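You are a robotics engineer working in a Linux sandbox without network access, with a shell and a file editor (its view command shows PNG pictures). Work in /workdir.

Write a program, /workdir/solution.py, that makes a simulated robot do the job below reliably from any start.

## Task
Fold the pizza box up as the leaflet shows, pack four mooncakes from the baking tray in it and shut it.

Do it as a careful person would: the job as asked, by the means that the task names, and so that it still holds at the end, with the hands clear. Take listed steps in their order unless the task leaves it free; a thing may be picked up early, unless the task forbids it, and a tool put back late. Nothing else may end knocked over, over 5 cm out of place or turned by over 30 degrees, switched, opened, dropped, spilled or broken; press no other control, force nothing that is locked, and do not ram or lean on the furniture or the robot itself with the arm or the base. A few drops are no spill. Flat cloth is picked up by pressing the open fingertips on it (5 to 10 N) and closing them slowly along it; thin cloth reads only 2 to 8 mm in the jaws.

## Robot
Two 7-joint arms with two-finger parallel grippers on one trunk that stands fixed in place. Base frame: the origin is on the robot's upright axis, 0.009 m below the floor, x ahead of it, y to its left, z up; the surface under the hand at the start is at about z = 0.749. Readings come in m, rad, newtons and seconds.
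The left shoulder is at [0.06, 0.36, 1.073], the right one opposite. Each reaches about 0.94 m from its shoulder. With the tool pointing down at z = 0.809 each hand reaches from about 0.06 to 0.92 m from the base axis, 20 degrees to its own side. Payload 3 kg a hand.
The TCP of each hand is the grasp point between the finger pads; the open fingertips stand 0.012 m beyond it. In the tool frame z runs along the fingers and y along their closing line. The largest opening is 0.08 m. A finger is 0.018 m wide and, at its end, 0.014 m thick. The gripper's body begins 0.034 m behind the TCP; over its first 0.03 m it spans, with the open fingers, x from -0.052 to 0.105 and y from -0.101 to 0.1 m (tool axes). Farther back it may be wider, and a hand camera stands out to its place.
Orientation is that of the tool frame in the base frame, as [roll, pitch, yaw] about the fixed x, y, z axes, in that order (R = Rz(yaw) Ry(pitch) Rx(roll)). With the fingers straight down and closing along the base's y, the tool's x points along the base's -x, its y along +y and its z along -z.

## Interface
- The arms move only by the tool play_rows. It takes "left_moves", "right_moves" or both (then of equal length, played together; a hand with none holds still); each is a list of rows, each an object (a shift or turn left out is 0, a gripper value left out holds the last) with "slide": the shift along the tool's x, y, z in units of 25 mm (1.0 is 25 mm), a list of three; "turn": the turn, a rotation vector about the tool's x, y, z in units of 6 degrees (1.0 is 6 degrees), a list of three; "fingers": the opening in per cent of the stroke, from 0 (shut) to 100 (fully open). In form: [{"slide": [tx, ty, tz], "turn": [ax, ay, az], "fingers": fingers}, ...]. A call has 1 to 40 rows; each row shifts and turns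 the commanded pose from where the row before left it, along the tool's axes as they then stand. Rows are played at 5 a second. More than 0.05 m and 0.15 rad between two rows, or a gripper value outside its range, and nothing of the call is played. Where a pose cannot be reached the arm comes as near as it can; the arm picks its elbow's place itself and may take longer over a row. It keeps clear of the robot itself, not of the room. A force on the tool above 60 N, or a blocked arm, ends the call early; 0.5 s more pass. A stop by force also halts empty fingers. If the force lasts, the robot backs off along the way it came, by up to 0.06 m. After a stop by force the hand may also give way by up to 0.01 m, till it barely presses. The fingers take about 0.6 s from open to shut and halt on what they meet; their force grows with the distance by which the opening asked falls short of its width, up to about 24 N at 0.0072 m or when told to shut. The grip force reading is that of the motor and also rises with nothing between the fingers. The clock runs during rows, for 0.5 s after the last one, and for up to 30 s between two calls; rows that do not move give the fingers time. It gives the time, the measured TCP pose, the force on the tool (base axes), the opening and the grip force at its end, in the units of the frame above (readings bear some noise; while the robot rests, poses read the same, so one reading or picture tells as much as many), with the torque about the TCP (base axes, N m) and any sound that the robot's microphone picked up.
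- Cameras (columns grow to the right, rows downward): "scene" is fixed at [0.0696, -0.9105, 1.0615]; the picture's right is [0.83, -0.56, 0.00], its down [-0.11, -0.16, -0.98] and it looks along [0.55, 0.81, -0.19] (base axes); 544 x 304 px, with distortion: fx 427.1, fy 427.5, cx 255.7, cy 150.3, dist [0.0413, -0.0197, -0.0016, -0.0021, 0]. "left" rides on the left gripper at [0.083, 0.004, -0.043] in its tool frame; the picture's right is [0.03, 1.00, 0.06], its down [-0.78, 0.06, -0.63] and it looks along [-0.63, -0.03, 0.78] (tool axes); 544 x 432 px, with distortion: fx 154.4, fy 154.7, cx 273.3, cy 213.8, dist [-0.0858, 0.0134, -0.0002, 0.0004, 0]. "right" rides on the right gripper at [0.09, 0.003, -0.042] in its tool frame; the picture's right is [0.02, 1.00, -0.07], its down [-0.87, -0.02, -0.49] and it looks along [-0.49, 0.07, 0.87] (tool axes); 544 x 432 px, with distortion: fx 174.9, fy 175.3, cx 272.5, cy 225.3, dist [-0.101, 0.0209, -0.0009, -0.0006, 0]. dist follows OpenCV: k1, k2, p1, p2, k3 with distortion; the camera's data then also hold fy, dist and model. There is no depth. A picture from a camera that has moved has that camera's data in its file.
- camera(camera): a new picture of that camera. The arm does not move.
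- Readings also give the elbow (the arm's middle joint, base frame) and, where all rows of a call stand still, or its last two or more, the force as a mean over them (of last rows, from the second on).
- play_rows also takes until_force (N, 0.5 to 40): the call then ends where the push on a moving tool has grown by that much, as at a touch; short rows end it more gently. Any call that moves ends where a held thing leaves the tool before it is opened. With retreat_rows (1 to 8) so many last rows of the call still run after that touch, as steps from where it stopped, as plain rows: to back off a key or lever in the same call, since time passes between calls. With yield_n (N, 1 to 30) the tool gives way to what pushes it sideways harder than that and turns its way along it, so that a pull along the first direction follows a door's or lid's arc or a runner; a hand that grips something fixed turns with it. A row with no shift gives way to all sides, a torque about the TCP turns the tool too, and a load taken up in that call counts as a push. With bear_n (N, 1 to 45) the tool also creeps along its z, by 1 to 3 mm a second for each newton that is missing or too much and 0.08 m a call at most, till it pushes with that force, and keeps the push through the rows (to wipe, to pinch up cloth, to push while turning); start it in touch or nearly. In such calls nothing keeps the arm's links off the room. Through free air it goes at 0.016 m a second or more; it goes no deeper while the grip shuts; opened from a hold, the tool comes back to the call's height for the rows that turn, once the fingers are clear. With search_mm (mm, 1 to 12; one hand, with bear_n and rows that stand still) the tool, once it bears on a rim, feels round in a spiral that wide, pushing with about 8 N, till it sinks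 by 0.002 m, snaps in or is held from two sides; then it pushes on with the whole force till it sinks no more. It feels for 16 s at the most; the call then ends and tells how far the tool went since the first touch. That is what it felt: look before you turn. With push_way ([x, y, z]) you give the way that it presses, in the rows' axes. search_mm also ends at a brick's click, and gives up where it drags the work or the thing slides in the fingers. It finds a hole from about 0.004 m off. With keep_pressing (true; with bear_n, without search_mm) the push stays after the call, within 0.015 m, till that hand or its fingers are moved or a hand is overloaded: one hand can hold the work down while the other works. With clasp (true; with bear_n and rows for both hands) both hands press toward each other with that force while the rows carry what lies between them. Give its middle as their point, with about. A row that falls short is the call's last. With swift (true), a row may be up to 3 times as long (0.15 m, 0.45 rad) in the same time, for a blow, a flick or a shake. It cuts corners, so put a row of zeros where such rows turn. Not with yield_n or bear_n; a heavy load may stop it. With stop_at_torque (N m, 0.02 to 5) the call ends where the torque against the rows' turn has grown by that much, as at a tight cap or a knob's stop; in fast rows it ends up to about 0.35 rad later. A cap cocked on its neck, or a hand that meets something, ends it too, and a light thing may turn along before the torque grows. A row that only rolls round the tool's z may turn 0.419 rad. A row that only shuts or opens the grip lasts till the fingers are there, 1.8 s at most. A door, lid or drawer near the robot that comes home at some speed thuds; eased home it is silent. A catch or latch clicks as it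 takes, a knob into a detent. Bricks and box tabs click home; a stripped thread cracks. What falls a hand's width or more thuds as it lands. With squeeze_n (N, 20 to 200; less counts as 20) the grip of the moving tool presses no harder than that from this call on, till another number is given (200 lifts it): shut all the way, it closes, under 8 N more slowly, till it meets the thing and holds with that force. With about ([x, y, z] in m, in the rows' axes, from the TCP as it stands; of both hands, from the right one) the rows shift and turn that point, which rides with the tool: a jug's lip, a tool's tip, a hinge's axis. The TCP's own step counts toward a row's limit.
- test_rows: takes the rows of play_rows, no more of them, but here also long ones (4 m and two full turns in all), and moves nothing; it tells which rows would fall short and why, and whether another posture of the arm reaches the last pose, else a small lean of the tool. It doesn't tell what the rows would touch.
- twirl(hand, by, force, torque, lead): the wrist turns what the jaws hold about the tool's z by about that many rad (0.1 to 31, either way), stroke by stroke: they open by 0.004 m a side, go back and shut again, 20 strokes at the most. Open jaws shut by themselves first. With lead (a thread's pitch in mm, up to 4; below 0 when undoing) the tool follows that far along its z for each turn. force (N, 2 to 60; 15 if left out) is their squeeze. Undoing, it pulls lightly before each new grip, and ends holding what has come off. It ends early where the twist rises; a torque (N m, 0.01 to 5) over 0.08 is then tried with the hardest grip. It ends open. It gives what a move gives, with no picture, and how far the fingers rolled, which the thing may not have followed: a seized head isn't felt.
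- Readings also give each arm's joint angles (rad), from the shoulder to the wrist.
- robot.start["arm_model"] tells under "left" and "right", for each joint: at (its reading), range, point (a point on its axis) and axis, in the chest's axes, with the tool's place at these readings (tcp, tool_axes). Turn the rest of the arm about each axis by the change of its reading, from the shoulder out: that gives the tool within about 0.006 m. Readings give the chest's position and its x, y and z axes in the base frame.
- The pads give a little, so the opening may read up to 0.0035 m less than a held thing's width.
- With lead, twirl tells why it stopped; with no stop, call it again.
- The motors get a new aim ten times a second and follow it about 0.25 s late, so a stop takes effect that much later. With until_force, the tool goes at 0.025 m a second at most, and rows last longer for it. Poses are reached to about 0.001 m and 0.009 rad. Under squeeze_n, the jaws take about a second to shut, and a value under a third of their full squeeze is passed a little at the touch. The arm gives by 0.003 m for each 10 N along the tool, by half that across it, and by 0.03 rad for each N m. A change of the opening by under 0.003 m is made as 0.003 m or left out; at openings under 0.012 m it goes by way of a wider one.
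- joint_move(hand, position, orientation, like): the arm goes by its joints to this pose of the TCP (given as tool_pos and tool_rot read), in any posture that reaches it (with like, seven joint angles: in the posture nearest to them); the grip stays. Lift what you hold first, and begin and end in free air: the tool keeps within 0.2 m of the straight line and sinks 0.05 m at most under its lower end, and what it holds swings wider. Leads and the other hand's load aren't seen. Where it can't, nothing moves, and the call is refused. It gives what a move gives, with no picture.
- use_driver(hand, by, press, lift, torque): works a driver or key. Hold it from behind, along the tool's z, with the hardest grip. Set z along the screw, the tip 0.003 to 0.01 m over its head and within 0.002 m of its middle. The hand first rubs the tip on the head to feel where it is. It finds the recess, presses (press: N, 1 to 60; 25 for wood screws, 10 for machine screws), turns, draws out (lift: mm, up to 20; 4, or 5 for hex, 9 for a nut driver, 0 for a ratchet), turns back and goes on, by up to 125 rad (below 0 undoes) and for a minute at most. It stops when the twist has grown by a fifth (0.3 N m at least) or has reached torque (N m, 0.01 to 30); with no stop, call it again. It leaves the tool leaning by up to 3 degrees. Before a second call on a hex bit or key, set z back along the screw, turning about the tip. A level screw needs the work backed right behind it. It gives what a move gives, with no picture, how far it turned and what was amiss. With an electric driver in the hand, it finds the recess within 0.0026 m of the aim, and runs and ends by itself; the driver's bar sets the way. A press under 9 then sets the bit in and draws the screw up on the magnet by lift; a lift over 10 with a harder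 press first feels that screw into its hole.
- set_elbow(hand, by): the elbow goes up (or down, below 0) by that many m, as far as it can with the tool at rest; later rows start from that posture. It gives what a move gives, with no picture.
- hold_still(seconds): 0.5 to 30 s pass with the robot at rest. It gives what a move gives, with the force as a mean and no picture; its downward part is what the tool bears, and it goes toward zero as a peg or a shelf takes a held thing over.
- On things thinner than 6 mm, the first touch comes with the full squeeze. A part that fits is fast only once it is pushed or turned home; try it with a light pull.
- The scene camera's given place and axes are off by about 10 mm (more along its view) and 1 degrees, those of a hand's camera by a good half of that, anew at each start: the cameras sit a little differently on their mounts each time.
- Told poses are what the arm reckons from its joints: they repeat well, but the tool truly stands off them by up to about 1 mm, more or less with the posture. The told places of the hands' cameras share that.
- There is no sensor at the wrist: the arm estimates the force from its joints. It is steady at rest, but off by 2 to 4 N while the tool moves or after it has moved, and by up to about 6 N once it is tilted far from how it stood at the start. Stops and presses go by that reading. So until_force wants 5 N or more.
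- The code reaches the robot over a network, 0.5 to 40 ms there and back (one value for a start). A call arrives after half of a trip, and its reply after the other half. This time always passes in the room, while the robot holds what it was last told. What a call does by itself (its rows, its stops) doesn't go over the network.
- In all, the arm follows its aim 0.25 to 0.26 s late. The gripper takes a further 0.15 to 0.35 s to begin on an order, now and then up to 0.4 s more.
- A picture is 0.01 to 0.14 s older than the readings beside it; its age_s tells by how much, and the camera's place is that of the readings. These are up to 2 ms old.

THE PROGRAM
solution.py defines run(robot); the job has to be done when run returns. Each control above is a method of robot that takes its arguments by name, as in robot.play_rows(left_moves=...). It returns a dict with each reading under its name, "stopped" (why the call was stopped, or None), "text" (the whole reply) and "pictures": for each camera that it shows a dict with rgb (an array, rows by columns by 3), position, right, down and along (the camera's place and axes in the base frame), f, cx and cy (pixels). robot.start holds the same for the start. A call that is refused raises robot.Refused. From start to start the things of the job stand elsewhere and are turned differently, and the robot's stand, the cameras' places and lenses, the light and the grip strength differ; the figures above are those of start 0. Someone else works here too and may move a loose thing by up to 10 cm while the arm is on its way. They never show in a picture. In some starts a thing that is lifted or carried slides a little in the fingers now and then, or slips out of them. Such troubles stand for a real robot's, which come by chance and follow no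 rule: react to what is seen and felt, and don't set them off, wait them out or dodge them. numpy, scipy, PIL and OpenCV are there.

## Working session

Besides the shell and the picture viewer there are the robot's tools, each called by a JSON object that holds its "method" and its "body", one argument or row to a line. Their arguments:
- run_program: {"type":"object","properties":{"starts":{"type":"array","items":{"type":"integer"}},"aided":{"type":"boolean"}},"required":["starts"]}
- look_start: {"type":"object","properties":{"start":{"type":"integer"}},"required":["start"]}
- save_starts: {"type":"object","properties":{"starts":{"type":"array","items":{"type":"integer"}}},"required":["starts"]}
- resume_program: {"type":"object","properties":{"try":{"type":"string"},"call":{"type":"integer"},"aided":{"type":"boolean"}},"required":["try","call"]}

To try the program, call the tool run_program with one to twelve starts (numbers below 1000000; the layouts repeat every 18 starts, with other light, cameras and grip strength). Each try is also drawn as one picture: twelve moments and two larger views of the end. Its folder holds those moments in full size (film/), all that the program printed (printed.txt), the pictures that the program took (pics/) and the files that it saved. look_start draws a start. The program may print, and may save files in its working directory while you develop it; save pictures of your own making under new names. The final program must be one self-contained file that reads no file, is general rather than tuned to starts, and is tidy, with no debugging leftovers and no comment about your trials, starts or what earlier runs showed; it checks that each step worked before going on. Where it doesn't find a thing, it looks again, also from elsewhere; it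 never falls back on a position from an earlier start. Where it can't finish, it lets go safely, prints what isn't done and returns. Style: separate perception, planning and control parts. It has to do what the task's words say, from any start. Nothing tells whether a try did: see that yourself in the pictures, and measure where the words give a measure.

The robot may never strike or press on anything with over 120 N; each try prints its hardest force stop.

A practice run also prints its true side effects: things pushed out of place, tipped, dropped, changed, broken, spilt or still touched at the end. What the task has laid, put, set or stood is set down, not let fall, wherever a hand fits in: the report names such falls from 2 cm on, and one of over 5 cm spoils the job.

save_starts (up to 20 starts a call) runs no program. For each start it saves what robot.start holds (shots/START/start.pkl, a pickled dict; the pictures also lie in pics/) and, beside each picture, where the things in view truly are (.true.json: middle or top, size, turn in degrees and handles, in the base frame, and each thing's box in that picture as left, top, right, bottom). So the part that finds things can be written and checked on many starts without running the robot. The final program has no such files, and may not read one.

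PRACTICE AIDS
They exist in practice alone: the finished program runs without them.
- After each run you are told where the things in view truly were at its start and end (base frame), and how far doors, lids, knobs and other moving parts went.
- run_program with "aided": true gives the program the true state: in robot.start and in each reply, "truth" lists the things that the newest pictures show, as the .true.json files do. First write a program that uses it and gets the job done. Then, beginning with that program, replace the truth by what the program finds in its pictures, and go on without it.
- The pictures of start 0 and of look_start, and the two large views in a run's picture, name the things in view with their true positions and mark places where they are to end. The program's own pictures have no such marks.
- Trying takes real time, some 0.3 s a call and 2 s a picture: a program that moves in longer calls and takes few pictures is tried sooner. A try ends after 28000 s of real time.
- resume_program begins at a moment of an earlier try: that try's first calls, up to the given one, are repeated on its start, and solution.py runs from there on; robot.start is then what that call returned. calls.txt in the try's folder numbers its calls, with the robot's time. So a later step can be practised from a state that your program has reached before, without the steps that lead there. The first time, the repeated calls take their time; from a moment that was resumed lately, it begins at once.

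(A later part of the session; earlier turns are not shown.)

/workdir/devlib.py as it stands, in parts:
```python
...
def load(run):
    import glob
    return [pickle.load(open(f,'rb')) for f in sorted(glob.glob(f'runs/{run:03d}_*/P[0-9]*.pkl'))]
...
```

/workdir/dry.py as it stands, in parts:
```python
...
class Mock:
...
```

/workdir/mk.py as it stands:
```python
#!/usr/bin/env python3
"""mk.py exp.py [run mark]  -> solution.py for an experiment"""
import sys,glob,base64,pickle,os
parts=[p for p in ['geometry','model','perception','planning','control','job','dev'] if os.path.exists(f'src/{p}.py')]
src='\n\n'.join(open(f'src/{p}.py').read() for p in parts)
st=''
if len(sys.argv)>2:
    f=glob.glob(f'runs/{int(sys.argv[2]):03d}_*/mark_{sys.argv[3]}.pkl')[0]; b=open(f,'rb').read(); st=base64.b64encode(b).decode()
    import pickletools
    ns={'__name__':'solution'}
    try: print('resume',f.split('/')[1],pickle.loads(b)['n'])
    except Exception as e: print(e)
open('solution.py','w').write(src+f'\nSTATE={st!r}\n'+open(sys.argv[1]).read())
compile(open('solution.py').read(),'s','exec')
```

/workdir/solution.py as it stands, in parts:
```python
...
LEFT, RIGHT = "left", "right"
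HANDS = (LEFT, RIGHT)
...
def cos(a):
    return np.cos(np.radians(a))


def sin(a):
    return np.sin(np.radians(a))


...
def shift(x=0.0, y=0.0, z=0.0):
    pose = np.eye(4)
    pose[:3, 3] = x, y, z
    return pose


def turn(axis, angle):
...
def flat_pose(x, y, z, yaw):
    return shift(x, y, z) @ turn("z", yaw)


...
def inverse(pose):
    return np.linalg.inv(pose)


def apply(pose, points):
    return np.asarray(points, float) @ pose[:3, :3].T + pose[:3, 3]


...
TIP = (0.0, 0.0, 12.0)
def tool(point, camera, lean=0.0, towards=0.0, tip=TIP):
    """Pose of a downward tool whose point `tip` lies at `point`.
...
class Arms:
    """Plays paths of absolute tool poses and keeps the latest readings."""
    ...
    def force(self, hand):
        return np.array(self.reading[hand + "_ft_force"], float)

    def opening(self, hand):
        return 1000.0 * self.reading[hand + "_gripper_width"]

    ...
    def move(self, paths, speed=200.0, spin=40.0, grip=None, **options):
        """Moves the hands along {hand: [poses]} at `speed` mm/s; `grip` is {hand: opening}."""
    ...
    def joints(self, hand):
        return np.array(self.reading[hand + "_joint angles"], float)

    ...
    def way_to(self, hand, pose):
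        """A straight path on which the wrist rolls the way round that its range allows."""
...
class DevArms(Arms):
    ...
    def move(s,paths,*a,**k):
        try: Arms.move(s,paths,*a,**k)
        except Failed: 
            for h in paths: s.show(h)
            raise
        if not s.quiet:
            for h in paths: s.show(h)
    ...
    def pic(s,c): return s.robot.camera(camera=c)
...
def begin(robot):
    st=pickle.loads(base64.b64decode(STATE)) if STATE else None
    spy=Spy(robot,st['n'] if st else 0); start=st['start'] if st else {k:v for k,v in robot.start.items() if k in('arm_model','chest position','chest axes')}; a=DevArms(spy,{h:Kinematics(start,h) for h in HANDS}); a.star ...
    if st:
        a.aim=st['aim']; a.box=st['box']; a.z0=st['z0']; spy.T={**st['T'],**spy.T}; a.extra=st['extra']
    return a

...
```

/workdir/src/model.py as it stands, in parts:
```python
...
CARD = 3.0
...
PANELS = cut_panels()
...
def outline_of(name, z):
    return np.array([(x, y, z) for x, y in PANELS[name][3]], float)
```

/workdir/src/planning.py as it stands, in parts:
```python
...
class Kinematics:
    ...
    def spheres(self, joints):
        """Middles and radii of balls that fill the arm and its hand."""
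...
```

```bash
cd /workdir; for n in 031 032 033 034 035; do echo "=== $n"; awk '/^def run/{f=1} f' runs/${n}_start0/solution.py | cut -c1-260; done; for n in 026 027 028 029 030; do echo "=== $n"; awk '/^def run/{f=1} f' runs/${n}_start0/solution.py | cut -c1-200 | head -8; done
```

```text
=== 031
def run(robot):
    a=begin(robot); a.quiet=True
    sides(a); a.mark('sides'); ears(a); a.mark('ears'); wall(a); a.mark('up')
    # outer corner of the leading finger
    D=lambda x,z,lean:tool((x,10,z),-90,lean,180,tip=(0,-36,12))
    T=lambda b,lean,d=44:D(-86.6+d*sin(b)-1.5*cos(b),49.5+d*cos(b)+1.5*sin(b),lean)
    a.go(LEFT,[D(-185,100,35),D(-170,65,35)],100)
    a.go(LEFT,[D(-86.6-92*cos(t),1.5+92*sin(t),35) for t in (45,60,75,90)],60); a.quiet=False
    for b,l in [(20,30),(45,20),(65,8),(78,0)]: a.go(LEFT,[T(b,l,44+b/15)],30)
    C=lambda x,z:tool((x,10,z),-90,0,180)
    for p in [(-69,56),(-69,53),(-69,50),(-69,45),(-69,38)]: a.go(LEFT,[C(*p)],20)
    a.pic('left'); a.pic('right'); a.mark('level')
=== 032
def run(robot):
    a=begin(robot); a.pic('left')
    C=lambda x,z:tool((x,10,z),-90,0,180)
    a.go(LEFT,[C(-72,32)],20)
    a.go(LEFT,[C(-75,30)],20,w=28)
    a.go(LEFT,[C(-76,20)],20)
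    a.go(LEFT,[C(-78,10)],20)
    a.go(LEFT,[C(-82,10)],20)
    a.pic('left'); a.pic('right')
    a.grip(LEFT,0)
    a.pic('left'); a.pic('right'); a.mark('click')
    a.grip(LEFT,40)
    a.grip(RIGHT,30)
    a.pic('left'); a.pic('right'); a.mark('free')
=== 033
def run(robot):
    a=begin(robot); a.pic('left')
    C=lambda x,z,l=0:tool((x,10,z),-90,l,180)
    a.go(LEFT,[C(-81,13)],20)
    for l in (3,6,9,12,6,0,-4,0):
        a.go(LEFT,[C(-82,13+abs(l)*0.15,l)],20)
    a.pic('left'); a.pic('right'); a.mark('click')
    a.grip(LEFT,40)
    a.pic('left'); a.pic('right'); a.mark('free')
=== 034
def run(robot):
    a=begin(robot); a.quiet=True
    a.go(LEFT,[FRONT(0,-2)],20)
    a.grip(RIGHT,30); a.rel(RIGHT,(10,0,50)); a.show(LEFT)
    back_ear(a,1); a.pic('right'); a.show(RIGHT)
    back_ear(a,-1); a.pic('right'); a.show(RIGHT); a.mark('bears')
    a.go(RIGHT,[tool((330,0,250),0,25,0)]); a.pic('right'); a.pic('scene'); a.post(RIGHT)
    T=25
    a.quiet=False
    a.go(LEFT,[FRONT(5,4)],50); a.box=a.box@shift(0,30,0)
    a.go(LEFT,[FRONT(T/2,4),FRONT(T)],60)
    a.go(RIGHT,[LIDP(-2,-1,T)@WING(1,0,45,back=60)],w=70); a.pic('right'); a.pic('scene')
    a.go(RIGHT,[LIDP(-2,-1,T)@WING(1,0,45)],60); a.pic('right'); a.pic('scene'); a.mark('fork')
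    a.grip(RIGHT,0)
    a.move({LEFT:[a.box@FRONT(T*(1-s),-2*s) for s in (.25,.5,.75,1)],RIGHT:[a.box@LIDP(45*s,0,T*(1-s))@WING(1,35,5) for s in (.25,.5,.75,1)]},60)
    a.go(RIGHT,[LIDP(b,5)@WING(1,35-(b-45)*.6,5) for b in (55,65,75,85,90)],60); a.pic('right'); a.pic('scene')
    a.go(RIGHT,[LIDP(b,3)@WING(1,35-(b-45)*.6,5) for b in (80,70,60,45)],60); a.mark('raised')
    a.go(RIGHT,[LIDP(45,3)@WING(1,p,5) for p in (45,60,75,90,100)],60); a.pic('right'); a.pic('scene')
    a.go(RIGHT,[LIDP(45,3)@WING(1,p) for p in (90,70,50)],60)
    a.grip(RIGHT,60)
    a.go(RIGHT,[LIDP(45,3)@WING(1,50,back=70)],100); a.pic('right'); a.pic('scene'); a.mark('lw')
    a.go(RIGHT,[LIDP(45,3)@WING(1,90,back=90),LIDP(45,3)@WING(-1,90,back=90),LIDP(45,3)@WING(-1,0,45,back=70)],w=70)
    a.go(RIGHT,[LIDP(45,3)@WING(-1,0,45)],60); a.pic('right'); a.pic('scene')
    a.grip(RIGHT,0)
    a.go(RIGHT,[LIDP(45,3)@WING(-1,p,5) for p in (45,60,75,90,100)],60); a.pic('right'); a.pic('scene')
    a.go(RIGHT,[LIDP(45,3)@WING(-1,p) for p in (90,70,50)],60)
    a.grip(RIGHT,60)
    a.go(RIGHT,[LIDP(45,3)@WING(-1,50,back=70)],100); a.pic('right'); a.pic('scene'); a.mark('rw')
=== 035
def run(robot):
    a=begin(robot); bw,lid=truelid(a); L=LIDP(bw,lid)
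    a.rel(RIGHT,(0,0,40)); home=a.box
    swing(a,a.box@shift(-83,0,0)@turn('z',20)@shift(83,0,0))
    a.go(RIGHT,[L@WING(1,90,back=110),L@WING(-1,90,back=110),L@WING(-1,0,45,back=70)],w=70)
    a.go(RIGHT,[L@WING(-1,0,45)],60); a.pic('scene')
    a.grip(RIGHT,0)
    a.go(RIGHT,[L@WING(-1,p,5) for p in (45,60,75,90,100)],60); a.pic('scene')
    a.go(RIGHT,[L@WING(-1,p) for p in (90,70,50)],60)
    a.grip(RIGHT,60)
    a.go(RIGHT,[L@WING(-1,50,back=70)],100); a.pic('right'); a.mark('rw')
    a.rel(RIGHT,(40,0,40))
    swing(a,home)
    a.go(RIGHT,[L@FLAP(0,25,back=90),L@FLAP(0,25,back=45)],w=60); a.pic('right'); a.post(RIGHT)
    a.go(RIGHT,[L@FLAP(0,25)],60)
    a.grip(RIGHT,0)
    a.go(RIGHT,[LIDP(bw-12*s,0)@FLAP(20+85*s,5) for s in (0,.25,.5,.75,1)],60); a.pic('scene')
    a.go(RIGHT,[LIDP(bw-12*s,0)@FLAP(52+53*s,5*s) for s in (.5,0)],60)
    a.grip(RIGHT,50)
    a.go(RIGHT,[L@FLAP(52,0,back=70)],100); a.pic('right'); a.pic('scene'); truelid(a)
    a.grip(LEFT,40); a.rel(LEFT,(0,0,80)); a.mark('folded')
    print(a.robot.cakes, a.robot.T.get('baking tray'))
=== 026
def run(robot):
    a=begin(robot); a.quiet=True
    S=lambda y,z:tool((50,y,z),0,tip=(0,-30,12))
    a.go(RIGHT,[S(135,2)]+[S(81.6+48*cos(t)+1.5*sin(t),max(2,48*sin(t)-9)) for t in (10,15,25,35,45)]+[S(111,15)],50)
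    a.quiet=False
    a.grip(RIGHT,0)
    a.grip(LEFT,40)
    a.rel(RIGHT,(0,0,-3),40)
=== 027
def run(robot):
    a=begin(robot); a.quiet=True
    S=lambda y,z:tool((50,y,z),0,tip=(0,-30,12))
    a.quiet=False
    a.go(RIGHT,[S(135,2)]+[S(81.6+48*cos(t)+1.5*sin(t),max(2,48*sin(t)-8)) for t in (10,15,25,35,45,55,65,75,80)],50)
    a.grip(RIGHT,24)
    a.go(RIGHT,[tool((50,80,39),0),tool((50,80,15),0)],60)
    a.grip(RIGHT,0)
=== 028
def run(robot):
    a=begin(robot); a.quiet=True
    S=lambda y,z:tool((50,y,z),0,tip=(0,-30,12))
    pass
    a.go(RIGHT,[S(135,2)]+[S(81.6+48*cos(t)+1.5*sin(t),max(2,48*sin(t)-8)) for t in (10,15,25,35,45,55,65,75,80)],50)
    a.grip(RIGHT,24)
    a.go(RIGHT,[tool((53,80,39),0,20,0),tool((53,81,16),0,20,0)],60)
    a.grip(RIGHT,0)
=== 029
def run(robot):
    a=begin(robot); a.quiet=True
    hold=inverse(a.box)@a.aim[RIGHT]
    a.box=a.box@shift(x=60)
    def lifted(h): return shift(0,81.6,h)@turn('x',np.degrees(np.arcsin(0.85*h/163)))@shift(0,-81.6,0)
    Y=40
    F=lambda x,z:tool((x,Y,z),-90,35,180,tip=(0,25,12))
    def G(fw,ab):
=== 030
def run(robot):
    a=begin(robot); a.quiet=True
    hold=inverse(a.box)@a.aim[RIGHT]
    a.box=a.box@shift(x=60)
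    def lifted(h): return shift(0,81.6,h)@turn('x',np.degrees(np.arcsin(0.85*h/163)))@shift(0,-81.6,0)
    Y=40
    F=lambda x,z:tool((x,Y,z),-90,35,180,tip=(0,25,12))
    def G(fw,ab):
```

View /workdir/tmp/scenes.png

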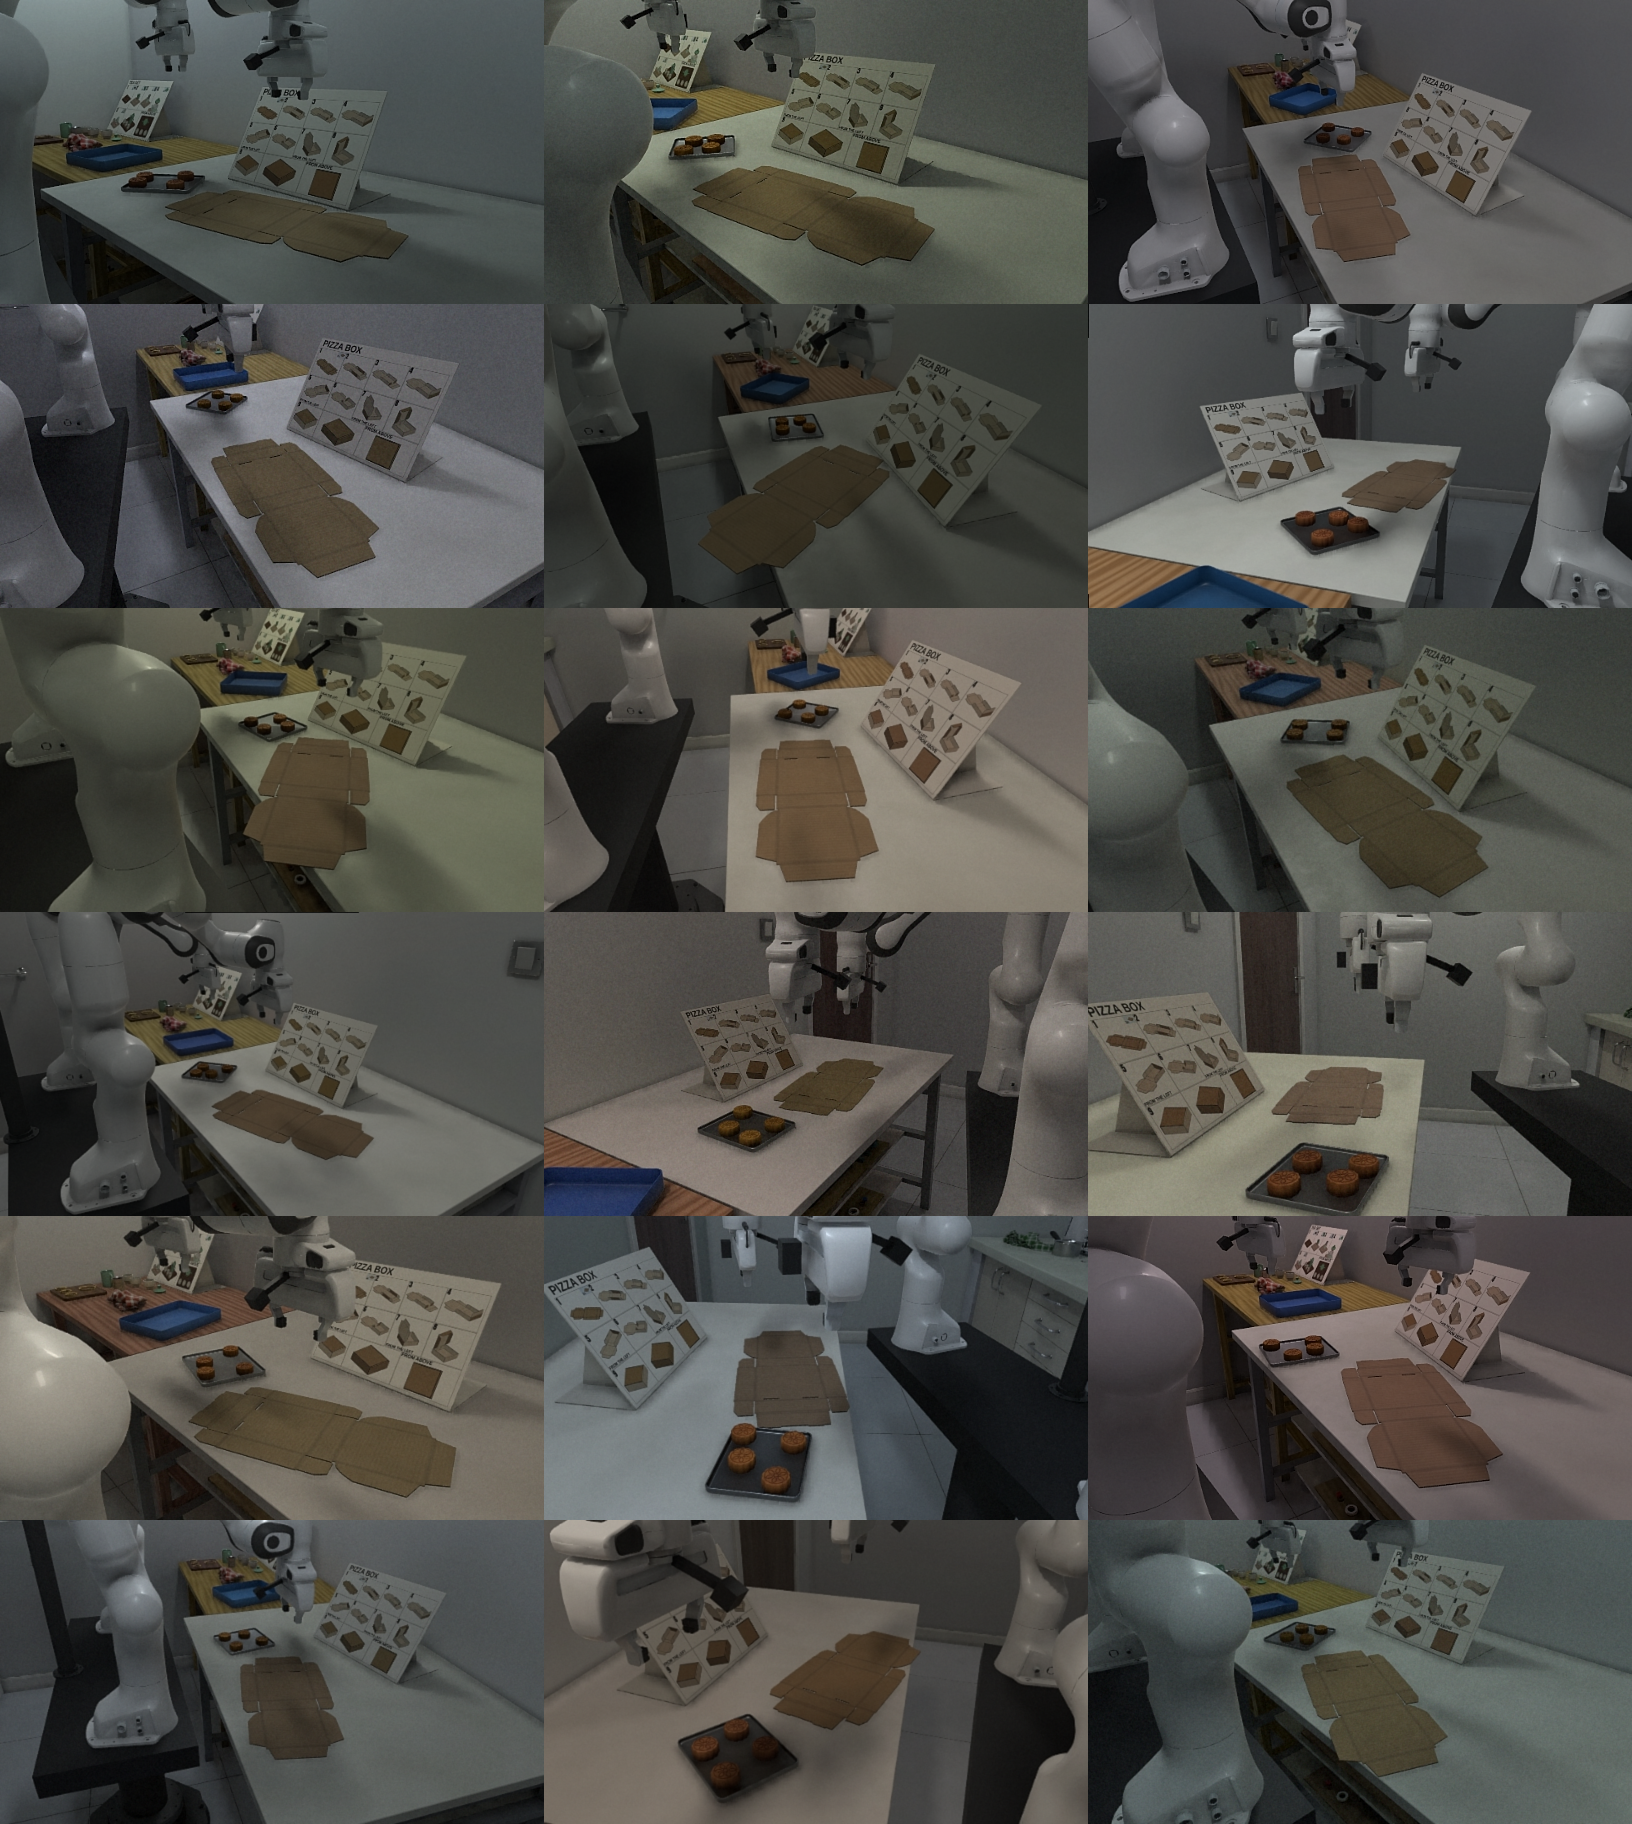

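```bash
cd /workdir; ls shots/0 shots/0/pics; python3 - <<'E'
import json,glob
for f in sorted(glob.glob('shots/0/pics/*.true.json'))[:1]:
    d=json.load(open(f))
    for t in (d if isinstance(d,list) else d.get('things',d)):
        print(str(t)[:260])
E
cat runs/054_start0/calls.txt | tail -3; ls runs/054_start0 | head -30 | tr '\n' ' '
```

```text
shots/0:
pics
start.pkl

shots/0/pics:
000_left.json
000_left.png
000_left.true.json
000_right.json
000_right.png
000_right.true.json
000_scene.json
000_scene.png
000_scene.true.json
{'name': 'pizza box', 'centre': [0.562, -0.139, 0.75], 'size': [0.163, 0.173, 0.003], 'yaw': -159.0, 'tilt': 0, 'foot_top_z': [0.749, 0.752], 'box': [64, 71, 168, 174]}
{'name': 'mooncake', 'centre': [0.57, 0.201, 0.764], 'size': [0.047, 0.047, 0.023], 'yaw': 138.0, 'tilt': 0, 'foot_top_z': [0.753, 0.776], 'box': [238, 125, 261, 150]}
{'name': 'pizza box inside', 'top': [0.562, -0.141, 0.752], 'size': [0.136, 0.136], 'yaw': -159.0}
{'name': 'mooncake', 'centre': [0.432, 0.214, 0.764], 'size': [0.047, 0.047, 0.023], 'yaw': 69.0, 'tilt': 0, 'foot_top_z': [0.753, 0.776], 'box': [239, 35, 268, 73]}
{'name': 'mooncake', 'centre': [0.504, 0.127, 0.764], 'size': [0.047, 0.047, 0.023], 'yaw': -104.0, 'tilt': 0, 'foot_top_z': [0.753, 0.776], 'box': [198, 87, 226, 117]}
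{'name': 'mooncake', 'centre': [0.471, 0.26, 0.764], 'size': [0.047, 0.047, 0.023], 'yaw': -56.0, 'tilt': 0, 'foot_top_z': [0.753, 0.776], 'box': [266, 66, 294, 98]}
{'name': 'pizza box left back ear', 'centre': [0.699, -0.205, 0.75], 'handles': [[0.697, -0.228, 0.75]], 'moves': 'turns', 'axis': [-0.94, -0.35, 0.0], 'pivot': [0.691, -0.18, 0.75], 'now': 0.0, 'shut_open': [90.0, 0.0], 'box': [112, 172, 134, 188]}
{'name': 'pizza box back wall', 'centre': [0.601, -0.243, 0.75], 'moves': 'turns', 'axis': [-0.94, -0.35, 0.0], 'pivot': [0.592, -0.22, 0.75], 'now': -0.0, 'shut_open': [90.0, 0.0], 'box': [54, 107, 125, 178]}
{'name': 'pizza box left side', 'centre': [0.661, -0.102, 0.75], 'moves': 'turns', 'axis': [0.35, -0.94, 0.0], 'pivot': [0.638, -0.11, 0.75], 'now': 0.0, 'shut_open': [90.0, 0.0], 'box': [122, 150, 175, 185]}
{'name': 'box leaflet', 'centre': [0.809, -0.042, 0.882], 'size': [0.42, 0.193, 0.265], 'yaw': -80.0, 'tilt': 0, 'foot_top_z': [0.749, 1.014], 'box': [77, 179, 251, 307]}
{'name': 'pizza box left lid wing', 'centre': [0.729, -0.311, 0.75], 'handles': [[0.745, -0.316, 0.75]], 'moves': 'turns', 'axis': [0.35, -0.94, 0.0], 'pivot': [0.71, -0.315, 0.75], 'now': 0.0, 'shut_open': [90.0, 0.0], 'box': [85, 175, 114, 197]}
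{'name': 'pizza box lid', 'centre': [0.638, -0.342, 0.75], 'moves': 'turns', 'axis': [-0.94, -0.35, 0.0], 'pivot': [0.609, -0.265, 0.75], 'now': 0.0, 'shut_open': [90.0, 0.0], 'box': [24, 118, 114, 190]}
{'name': 'pizza box right back ear', 'centre': [0.502, -0.279, 0.75], 'handles': [[0.513, -0.297, 0.75]], 'moves': 'turns', 'axis': [-0.94, -0.35, 0.0], 'pivot': [0.492, -0.254, 0.75], 'now': 0.0, 'shut_open': [90.0, 0.0], 'box': [28, 83, 65, 117]}
{'name': 'pizza box right side', 'centre': [0.463, -0.176, 0.75], 'moves': 'turns', 'axis': [-0.35, 0.94, 0.0], 'pivot': [0.485, -0.168, 0.75], 'now': 0.0, 'shut_open': [90.0, 0.0], 'box': [31, 36, 111, 109]}
{'name': 'pizza box left front ear', 'centre': [0.621, 0.003, 0.75], 'handles': [[0.604, 0.021, 0.75]], 'moves': 'turns', 'axis': [0.94, 0.35, 0.0], 'pivot': [0.632, -0.024, 0.75], 'now': -0.0, 'shut_open': [90.0, 0.0], 'box': [163, 144, 189, 167]}
{'name': 'pizza box front wall', 'centre': [0.523, -0.035, 0.75], 'moves': 'turns', 'axis': [0.94, 0.35, 0.0], 'pivot': [0.531, -0.058, 0.75], 'now': -0.0, 'shut_open': [90.0, 0.0], 'box': [106, 59, 184, 154]}
315 451.6 s camera
316 454.4 s play_rows
317 454.4 s camera
P000.pkl P001.pkl P002.pkl P003.pkl P004.pkl P005.pkl P006.pkl P007.pkl P008.pkl P009.pkl P010.pkl P011.pkl P012.pkl P013.pkl P014.pkl P015.pkl P016.pkl P017.pkl P018.pkl P019.pkl P020.pkl P021.pkl P022.pkl P023.pkl P024.pkl P025.pkl P026.pkl P027.pkl P028.pkl P029.pkl 
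```

```bash
cd /workdir; cat > src/perception.py <<'E'
# ---------------------------------------------------------------------------
# Perception
# ---------------------------------------------------------------------------

CARD_WARMTH = 0.25
PICTURE = (680, 520)


def nudge(pose, change):
    """`pose` shifted and turned in its own axes by six small numbers."""
    step = shift(*change[:3])
    step[:3, :3] = Rotation.from_rotvec(np.radians(change[3:])).as_matrix()
    return pose @ step


def sample(image, pixels):
    pixels = np.asarray(pixels, np.float32)
    return cv2.remap(image, pixels[..., 0], pixels[..., 1], cv2.INTER_LINEAR, borderMode=cv2.BORDER_REPLICATE)


def white_of(colours):
    """Colour of the commonest bright and nearly grey surface."""
    tint = np.log(colours[:, 0] / colours[:, 2])
    counts, bins = np.histogram(tint, np.arange(-0.4, 0.42, 0.02), weights=colours.min(axis=1) ** 3)
    peak = bins[ndimage.gaussian_filter1d(counts, 1.0).argmax()] + 0.01
    return np.median(colours[np.abs(tint - peak) < 0.04], axis=0)


def camera_pose(picture):
    pose = shift(*np.multiply(picture["position"], 1000.0))
    pose[:3, :3] = np.transpose([picture["right"], picture["down"], picture["along"]])
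    return pose


class View:
    """A picture of a hand's camera, freed of distortion and colour cast.

    `mount` corrects the camera's told pose; `hiding` lists the robot's convex parts.
    """

    def __init__(self, picture, mount, hiding):
        self.mount = mount
        self.told = camera_pose(picture)
        self.focal = picture["f"]
        self.centre = np.array(PICTURE) / 2.0
        lens = np.array([[self.focal, 0, picture["cx"]], [0, picture.get("fy", self.focal), picture["cy"]], [0, 0, 1]])
        ideal = np.array([[self.focal, 0, self.centre[0]], [0, self.focal, self.centre[1]], [0, 0, 1]])
        column, row = cv2.initUndistortRectifyMap(lens, np.array(picture.get("dist", np.zeros(5)), float), None,
                                                  ideal, PICTURE, cv2.CV_32FC1)
        height, width, _ = picture["rgb"].shape
        rgb = cv2.remap(picture["rgb"].astype(np.float32), column, row, cv2.INTER_CUBIC).clip(1.0)
        inside = ndimage.binary_erosion((column > 1) & (column < width - 2) & (row > 1) & (row < height - 2))
        self.clear = (inside & (self.cover(hiding) == 0)).astype(np.float32)
        self.rgb = rgb / white_of(cv2.blur(rgb, (5, 5))[self.clear > 0][::7])
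        smooth = cv2.GaussianBlur(self.rgb, (0, 0), 1.0) + 0.03
        self.grey = self.rgb.mean(axis=2)
        self.warmth = np.log(smooth[..., 0] / smooth[..., 2])

    @property
    def pose(self):
        return nudge(self.told, self.mount)

    def project(self, points):
        local = apply(inverse(self.pose), points)
        depth = np.maximum(local[..., 2:], 0.02 * np.linalg.norm(local, axis=-1, keepdims=True))
        return local[..., :2] / depth * self.focal + self.centre

    def cover(self, shapes, zoom=1):
        """Mask of the pixels that convex shapes cover."""
        mask = np.zeros((PICTURE[1] * zoom, PICTURE[0] * zoom), np.uint8)
        pose = self.pose
        for shape in shapes:
            if ((shape - pose[:3, 3]) @ pose[:3, 2]).max() > 0:
                corners = np.round(self.project(shape) * zoom * 8).astype(np.int32)
                cv2.fillConvexPoly(mask, cv2.convexHull(corners), 1, shift=3)
        return mask

    def read(self, image, points):
        """Values of `image` at a grid of base-frame points; NaN where they are not in view."""
        pixels = self.project(points)
        return np.where(sample(self.clear, pixels) > 0.99, sample(image, pixels), np.nan)


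class Plan:
    """A level grid over the work place, rows along x and columns along y."""

    def __init__(self, z, cell, low=(150.0, -900.0), high=(1050.0, 700.0)):
        self.low, self.cell = np.array(low), cell
        x, y = np.meshgrid(np.arange(low[0], high[0], cell), np.arange(low[1], high[1], cell), indexing="ij")
        self.points = np.dstack([x, y, np.full_like(x, z)])


def mean_seen(layers):
    layers = np.array(layers)
    return (np.nansum(layers, axis=0) / np.maximum(np.isfinite(layers).sum(axis=0), 1)).astype(np.float32)


def search_blank(views, table):
    """Rough frame of the flat blank, by its shape, and the share of that shape that matches."""
    plan = Plan(table + CARD, 5.0)
    card = mean_seen([np.sign(view.read(view.warmth, plan.points) - CARD_WARMTH) for view in views])
    best = (-1.0, None)
    for yaw in range(-180, 180, 3):
        shape = np.zeros((161, 161), np.uint8)
        for name in PANELS:
            corners = apply(turn("z", yaw), outline_of(name, 0))[:, 1::-1] / plan.cell + 80
            cv2.fillPoly(shape, [np.round(corners * 16).astype(np.int32)], 1, shift=4)
        border = cv2.dilate(shape, cv2.getStructuringElement(cv2.MORPH_ELLIPSE, (15, 15))) - shape
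        pattern = (shape / shape.sum() - border / border.sum()) / 2
        match = cv2.filter2D(card, -1, pattern, borderType=cv2.BORDER_CONSTANT)
        if match.max() > best[0]:
            x, y, _ = plan.points[np.unravel_index(match.argmax(), match.shape)]
            best = (match.max(), flat_pose(x, y, table, yaw))
    return best[::-1]
E
cat >> src/planning.py <<'E'


BALL = np.array([(cos(a) * cos(b), sin(a) * cos(b), sin(b)) for a in range(0, 360, 40) for b in (-65, -22, 22, 65)])


def gripper_shapes(pose, opening):
    """Convex parts of a gripper: its fingers and its body."""
    parts = [[(x, side * (opening / 2 + y), z) for z, half, thick in ((14, 11, 16), (-5, 12, 17), (-34, 14, 32))
              for x in (-half, half) for y in (-2, thick)] for side in (1, -1)]
    parts += [[(x, y + dy, z) for x in (-32, 32) for dy in (0, 51) for z in (-33, -60)] for y in range(-102, 102, 51)]
    return [apply(pose, part) for part in parts]


def looking(mount, target, bearing, slant, distance):
    """Tool pose that shows `target` to the camera at `mount`, from `bearing` and `slant` off the vertical."""
    sight = mount[:3, 2] - 0.15 * mount[:3, 1]
    lean = slant - np.degrees(np.arctan2(-sight[0], sight[2]))
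    return tool(target, bearing, lean, bearing, tip=mount[:3, 3] + distance * sight / np.linalg.norm(sight))
E
cat > tmp/x.py <<'E'
def view_of(a,h,pic):
    hide=[s for k in HANDS for s in gripper_shapes(a.pose(k),a.opening(k))]
    o=LEFT if h==RIGHT else RIGHT
    hide+=[m+1.15*r*BALL for m,r in zip(*a.kinematics[o].spheres(a.joints(o)))]
    return View(pic,np.zeros(6),hide)
def run(robot):
    a=begin(robot); a.quiet=True
    pics=robot.start['pictures']
    M={h:inverse(a.pose(h))@camera_pose(pics[h]) for h in HANDS}
    B,score=search_blank([view_of(a,h,pics[h]) for h in HANDS],740); a.box=B
    mid=apply(B,(70,0,0)); mid[0]=np.clip(mid[0],480,540)
    PARK={LEFT:tool((480,330,1030),180),RIGHT:tool((440,-560,1030),180)}
    a.move({LEFT:[PARK[LEFT]]})
    def look(h,t,*s):
        a.move({h:a.way_to(h,looking(M[h],t,*s))}); a.pic(h)
    for s in ((180,25,350),(130,15,290),(270,15,330),(350,5,270)): look(RIGHT,mid,*s)
    def touch(h,p,az):
        a.move({h:a.way_to(h,tool((*p,775),az))},grip={h:0})
        try: Arms.move(a,{h:[tool((*p,722),az)]},15,until_force=7)
        except Failed as e: pass
        z1=apply(a.pose(h),TIP)[2]; f1=a.force(h)[2]
        a.move({h:[tool((*p,z1-2.5),az)]},15); print(h,'touch %.2f %.1f -> %.2f %.1f'%(z1,f1,apply(a.pose(h),TIP)[2],a.force(h)[2]))
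        a.move({h:[tool((*p,850),az)]},grip={h:80})
    touch(RIGHT,apply(B,(20,-30,0))[:2],200)
    look(RIGHT,(760,-120,840),180,55,380)
    a.move({RIGHT:a.way_to(RIGHT,PARK[RIGHT])}); a.pic(RIGHT)
    look(LEFT,(560,220,740),180,20,330)
    look(LEFT,(760,0,840),165,55,380)
    mid=apply(B,(20,0,0)); mid[0]=np.clip(mid[0],480,540); mid[1]=max(mid[1],-200)
    for s in ((170,20,330),(90,25,330),(20,10,260)): look(LEFT,mid,*s)
    touch(LEFT,apply(B,(-60,-30,0))[:2],150)
    print(a.robot.T['pizza box']['foot_top_z'] if a.robot.T else '',round(score,2))
E
./mk.py tmp/x.py; cat > tmp/q.py <<'E'
import sys,io,contextlib,os
from dry import *
import kin
ns={}; exec(open('/workdir/solution.py').read(),ns)
os.makedirs('/tmp/dry',exist_ok=True); os.chdir('/tmp/dry')
for s in range(18):
    st=pickle.load(open(f'/workdir/shots/{s}/start.pkl','rb'))
    m=Mock(st,0,740,verbose=False); m.start={**m.start,'pictures':st['pictures']}
    with contextlib.redirect_stdout(io.StringIO()): ns['run'](m)
    print(s,[round(st['pictures'][h]['f']) for h in HANDS],min((l[1],l[0]) for l in m.log),min((l[2],l[0]) for l in m.log),round(max(l[5] for l in m.log)))
E
./q tmp/q.py
```

```text
0 [154, 175] ((180, (16, 13)), 26) ((16, 'r4'), 16) 0
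1 [181, 206] ((125, (25, 34)), 1) ((17, 'r4'), 16) 0
2 [194, 169] ((144, (16, 13)), 26) ((3, 'r4'), 8) 0
3 [190, 173] ((170, (16, 13)), 26) ((16, 'r4'), 8) 0
4 [183, 278] ((156, (16, 13)), 26) ((8, 'r4'), 8) 0
5 [175, 190] ((129, (26, 34)), 1) ((17, 'r4'), 16) 0
6 [186, 177] ((139, (16, 13)), 26) ((7, 'r4'), 8) 0
7 [189, 172] ((208, (16, 13)), 26) ((17, 'r4'), 8) 0
8 [182, 166] ((153, (16, 13)), 26) ((8, 'r4'), 8) 0
9 [269, 182] ((156, (16, 13)), 26) ((9, 'r4'), 8) 0
10 [199, 202] ((149, (26, 33)), 22) ((13, 'r4'), 8) 0
11 [182, 159] ((160, (16, 13)), 26) ((11, 'r4'), 8) 0
12 [183, 185] ((174, (16, 13)), 26) ((16, 'r4'), 8) 0
13 [172, 188] ((134, (16, 13)), 26) ((6, 'r4'), 8) 0
14 [172, 175] ((149, (16, 13)), 26) ((12, 'r4'), 8) 0
15 [207, 296] ((136, (16, 13)), 26) ((0, 'r4'), 8) 0
16 [146, 195] ((205, (26, 34)), 1) ((13, 'r4'), 8) 0
17 [187, 165] ((125, (16, 13)), 26) ((3, 'r4'), 8) 0
```

```bash
cd /workdir; sed -i 's/mid=apply(B,(70,0,0)); mid\[0\]=np.clip(mid\[0\],480,540)/mid=apply(B,(70,0,0)); mid[0]=np.clip(mid[0],520,540)/; s/tool((440,-560,1030),180)/tool((490,-560,1030),180)/; s/look(RIGHT,(760,-120,840),180,55,380)/look(RIGHT,(800,-100,840),180,55,350)/; s/((180,25,350),(130/((180,18,350),(130/' tmp/x.py; ./mk.py tmp/x.py; ./q tmp/q.py | cut -d'(' -f1,5- | tr '\n' ';'
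```

```text
0 [154, 175] ((18, 'r4'), 8) 0;1 [181, 206] ((20, 'l4'), 1) 0;2 [194, 169] ((8, 'r4'), 8) 0;3 [190, 173] ((16, 'r4'), 8) 0;4 [183, 278] ((14, 'r4'), 8) 0;5 [175, 190] ((25, 'l4'), 1) 0;6 [186, 177] ((13, 'r4'), 8) 0;7 [189, 172] ((17, 'r4'), 8) 0;8 [182, 166] ((8, 'r4'), 8) 0;9 [269, 182] ((9, 'r4'), 8) 0;10 [199, 202] ((13, 'r4'), 8) 0;11 [182, 159] ((11, 'r4'), 8) 0;12 [183, 185] ((16, 'r4'), 8) 0;13 [172, 188] ((12, 'r4'), 8) 0;14 [172, 175] ((12, 'r4'), 8) 0;15 [207, 296] ((6, 'r4'), 8) 0;16 [146, 195] ((18, 'r4'), 8) 0;17 [187, 165] ((9, 'r4'), 8) 0;
```

```bash
cd /workdir; sed -i 's/touch(RIGHT,apply(B,(20,-30,0))\[:2\],200)/touch(RIGHT,apply(B,(-50,np.clip(520-B[0,3],-60,60),0))[:2],200)/' tmp/x.py; ./mk.py tmp/x.py
```

```text
(no output)
```

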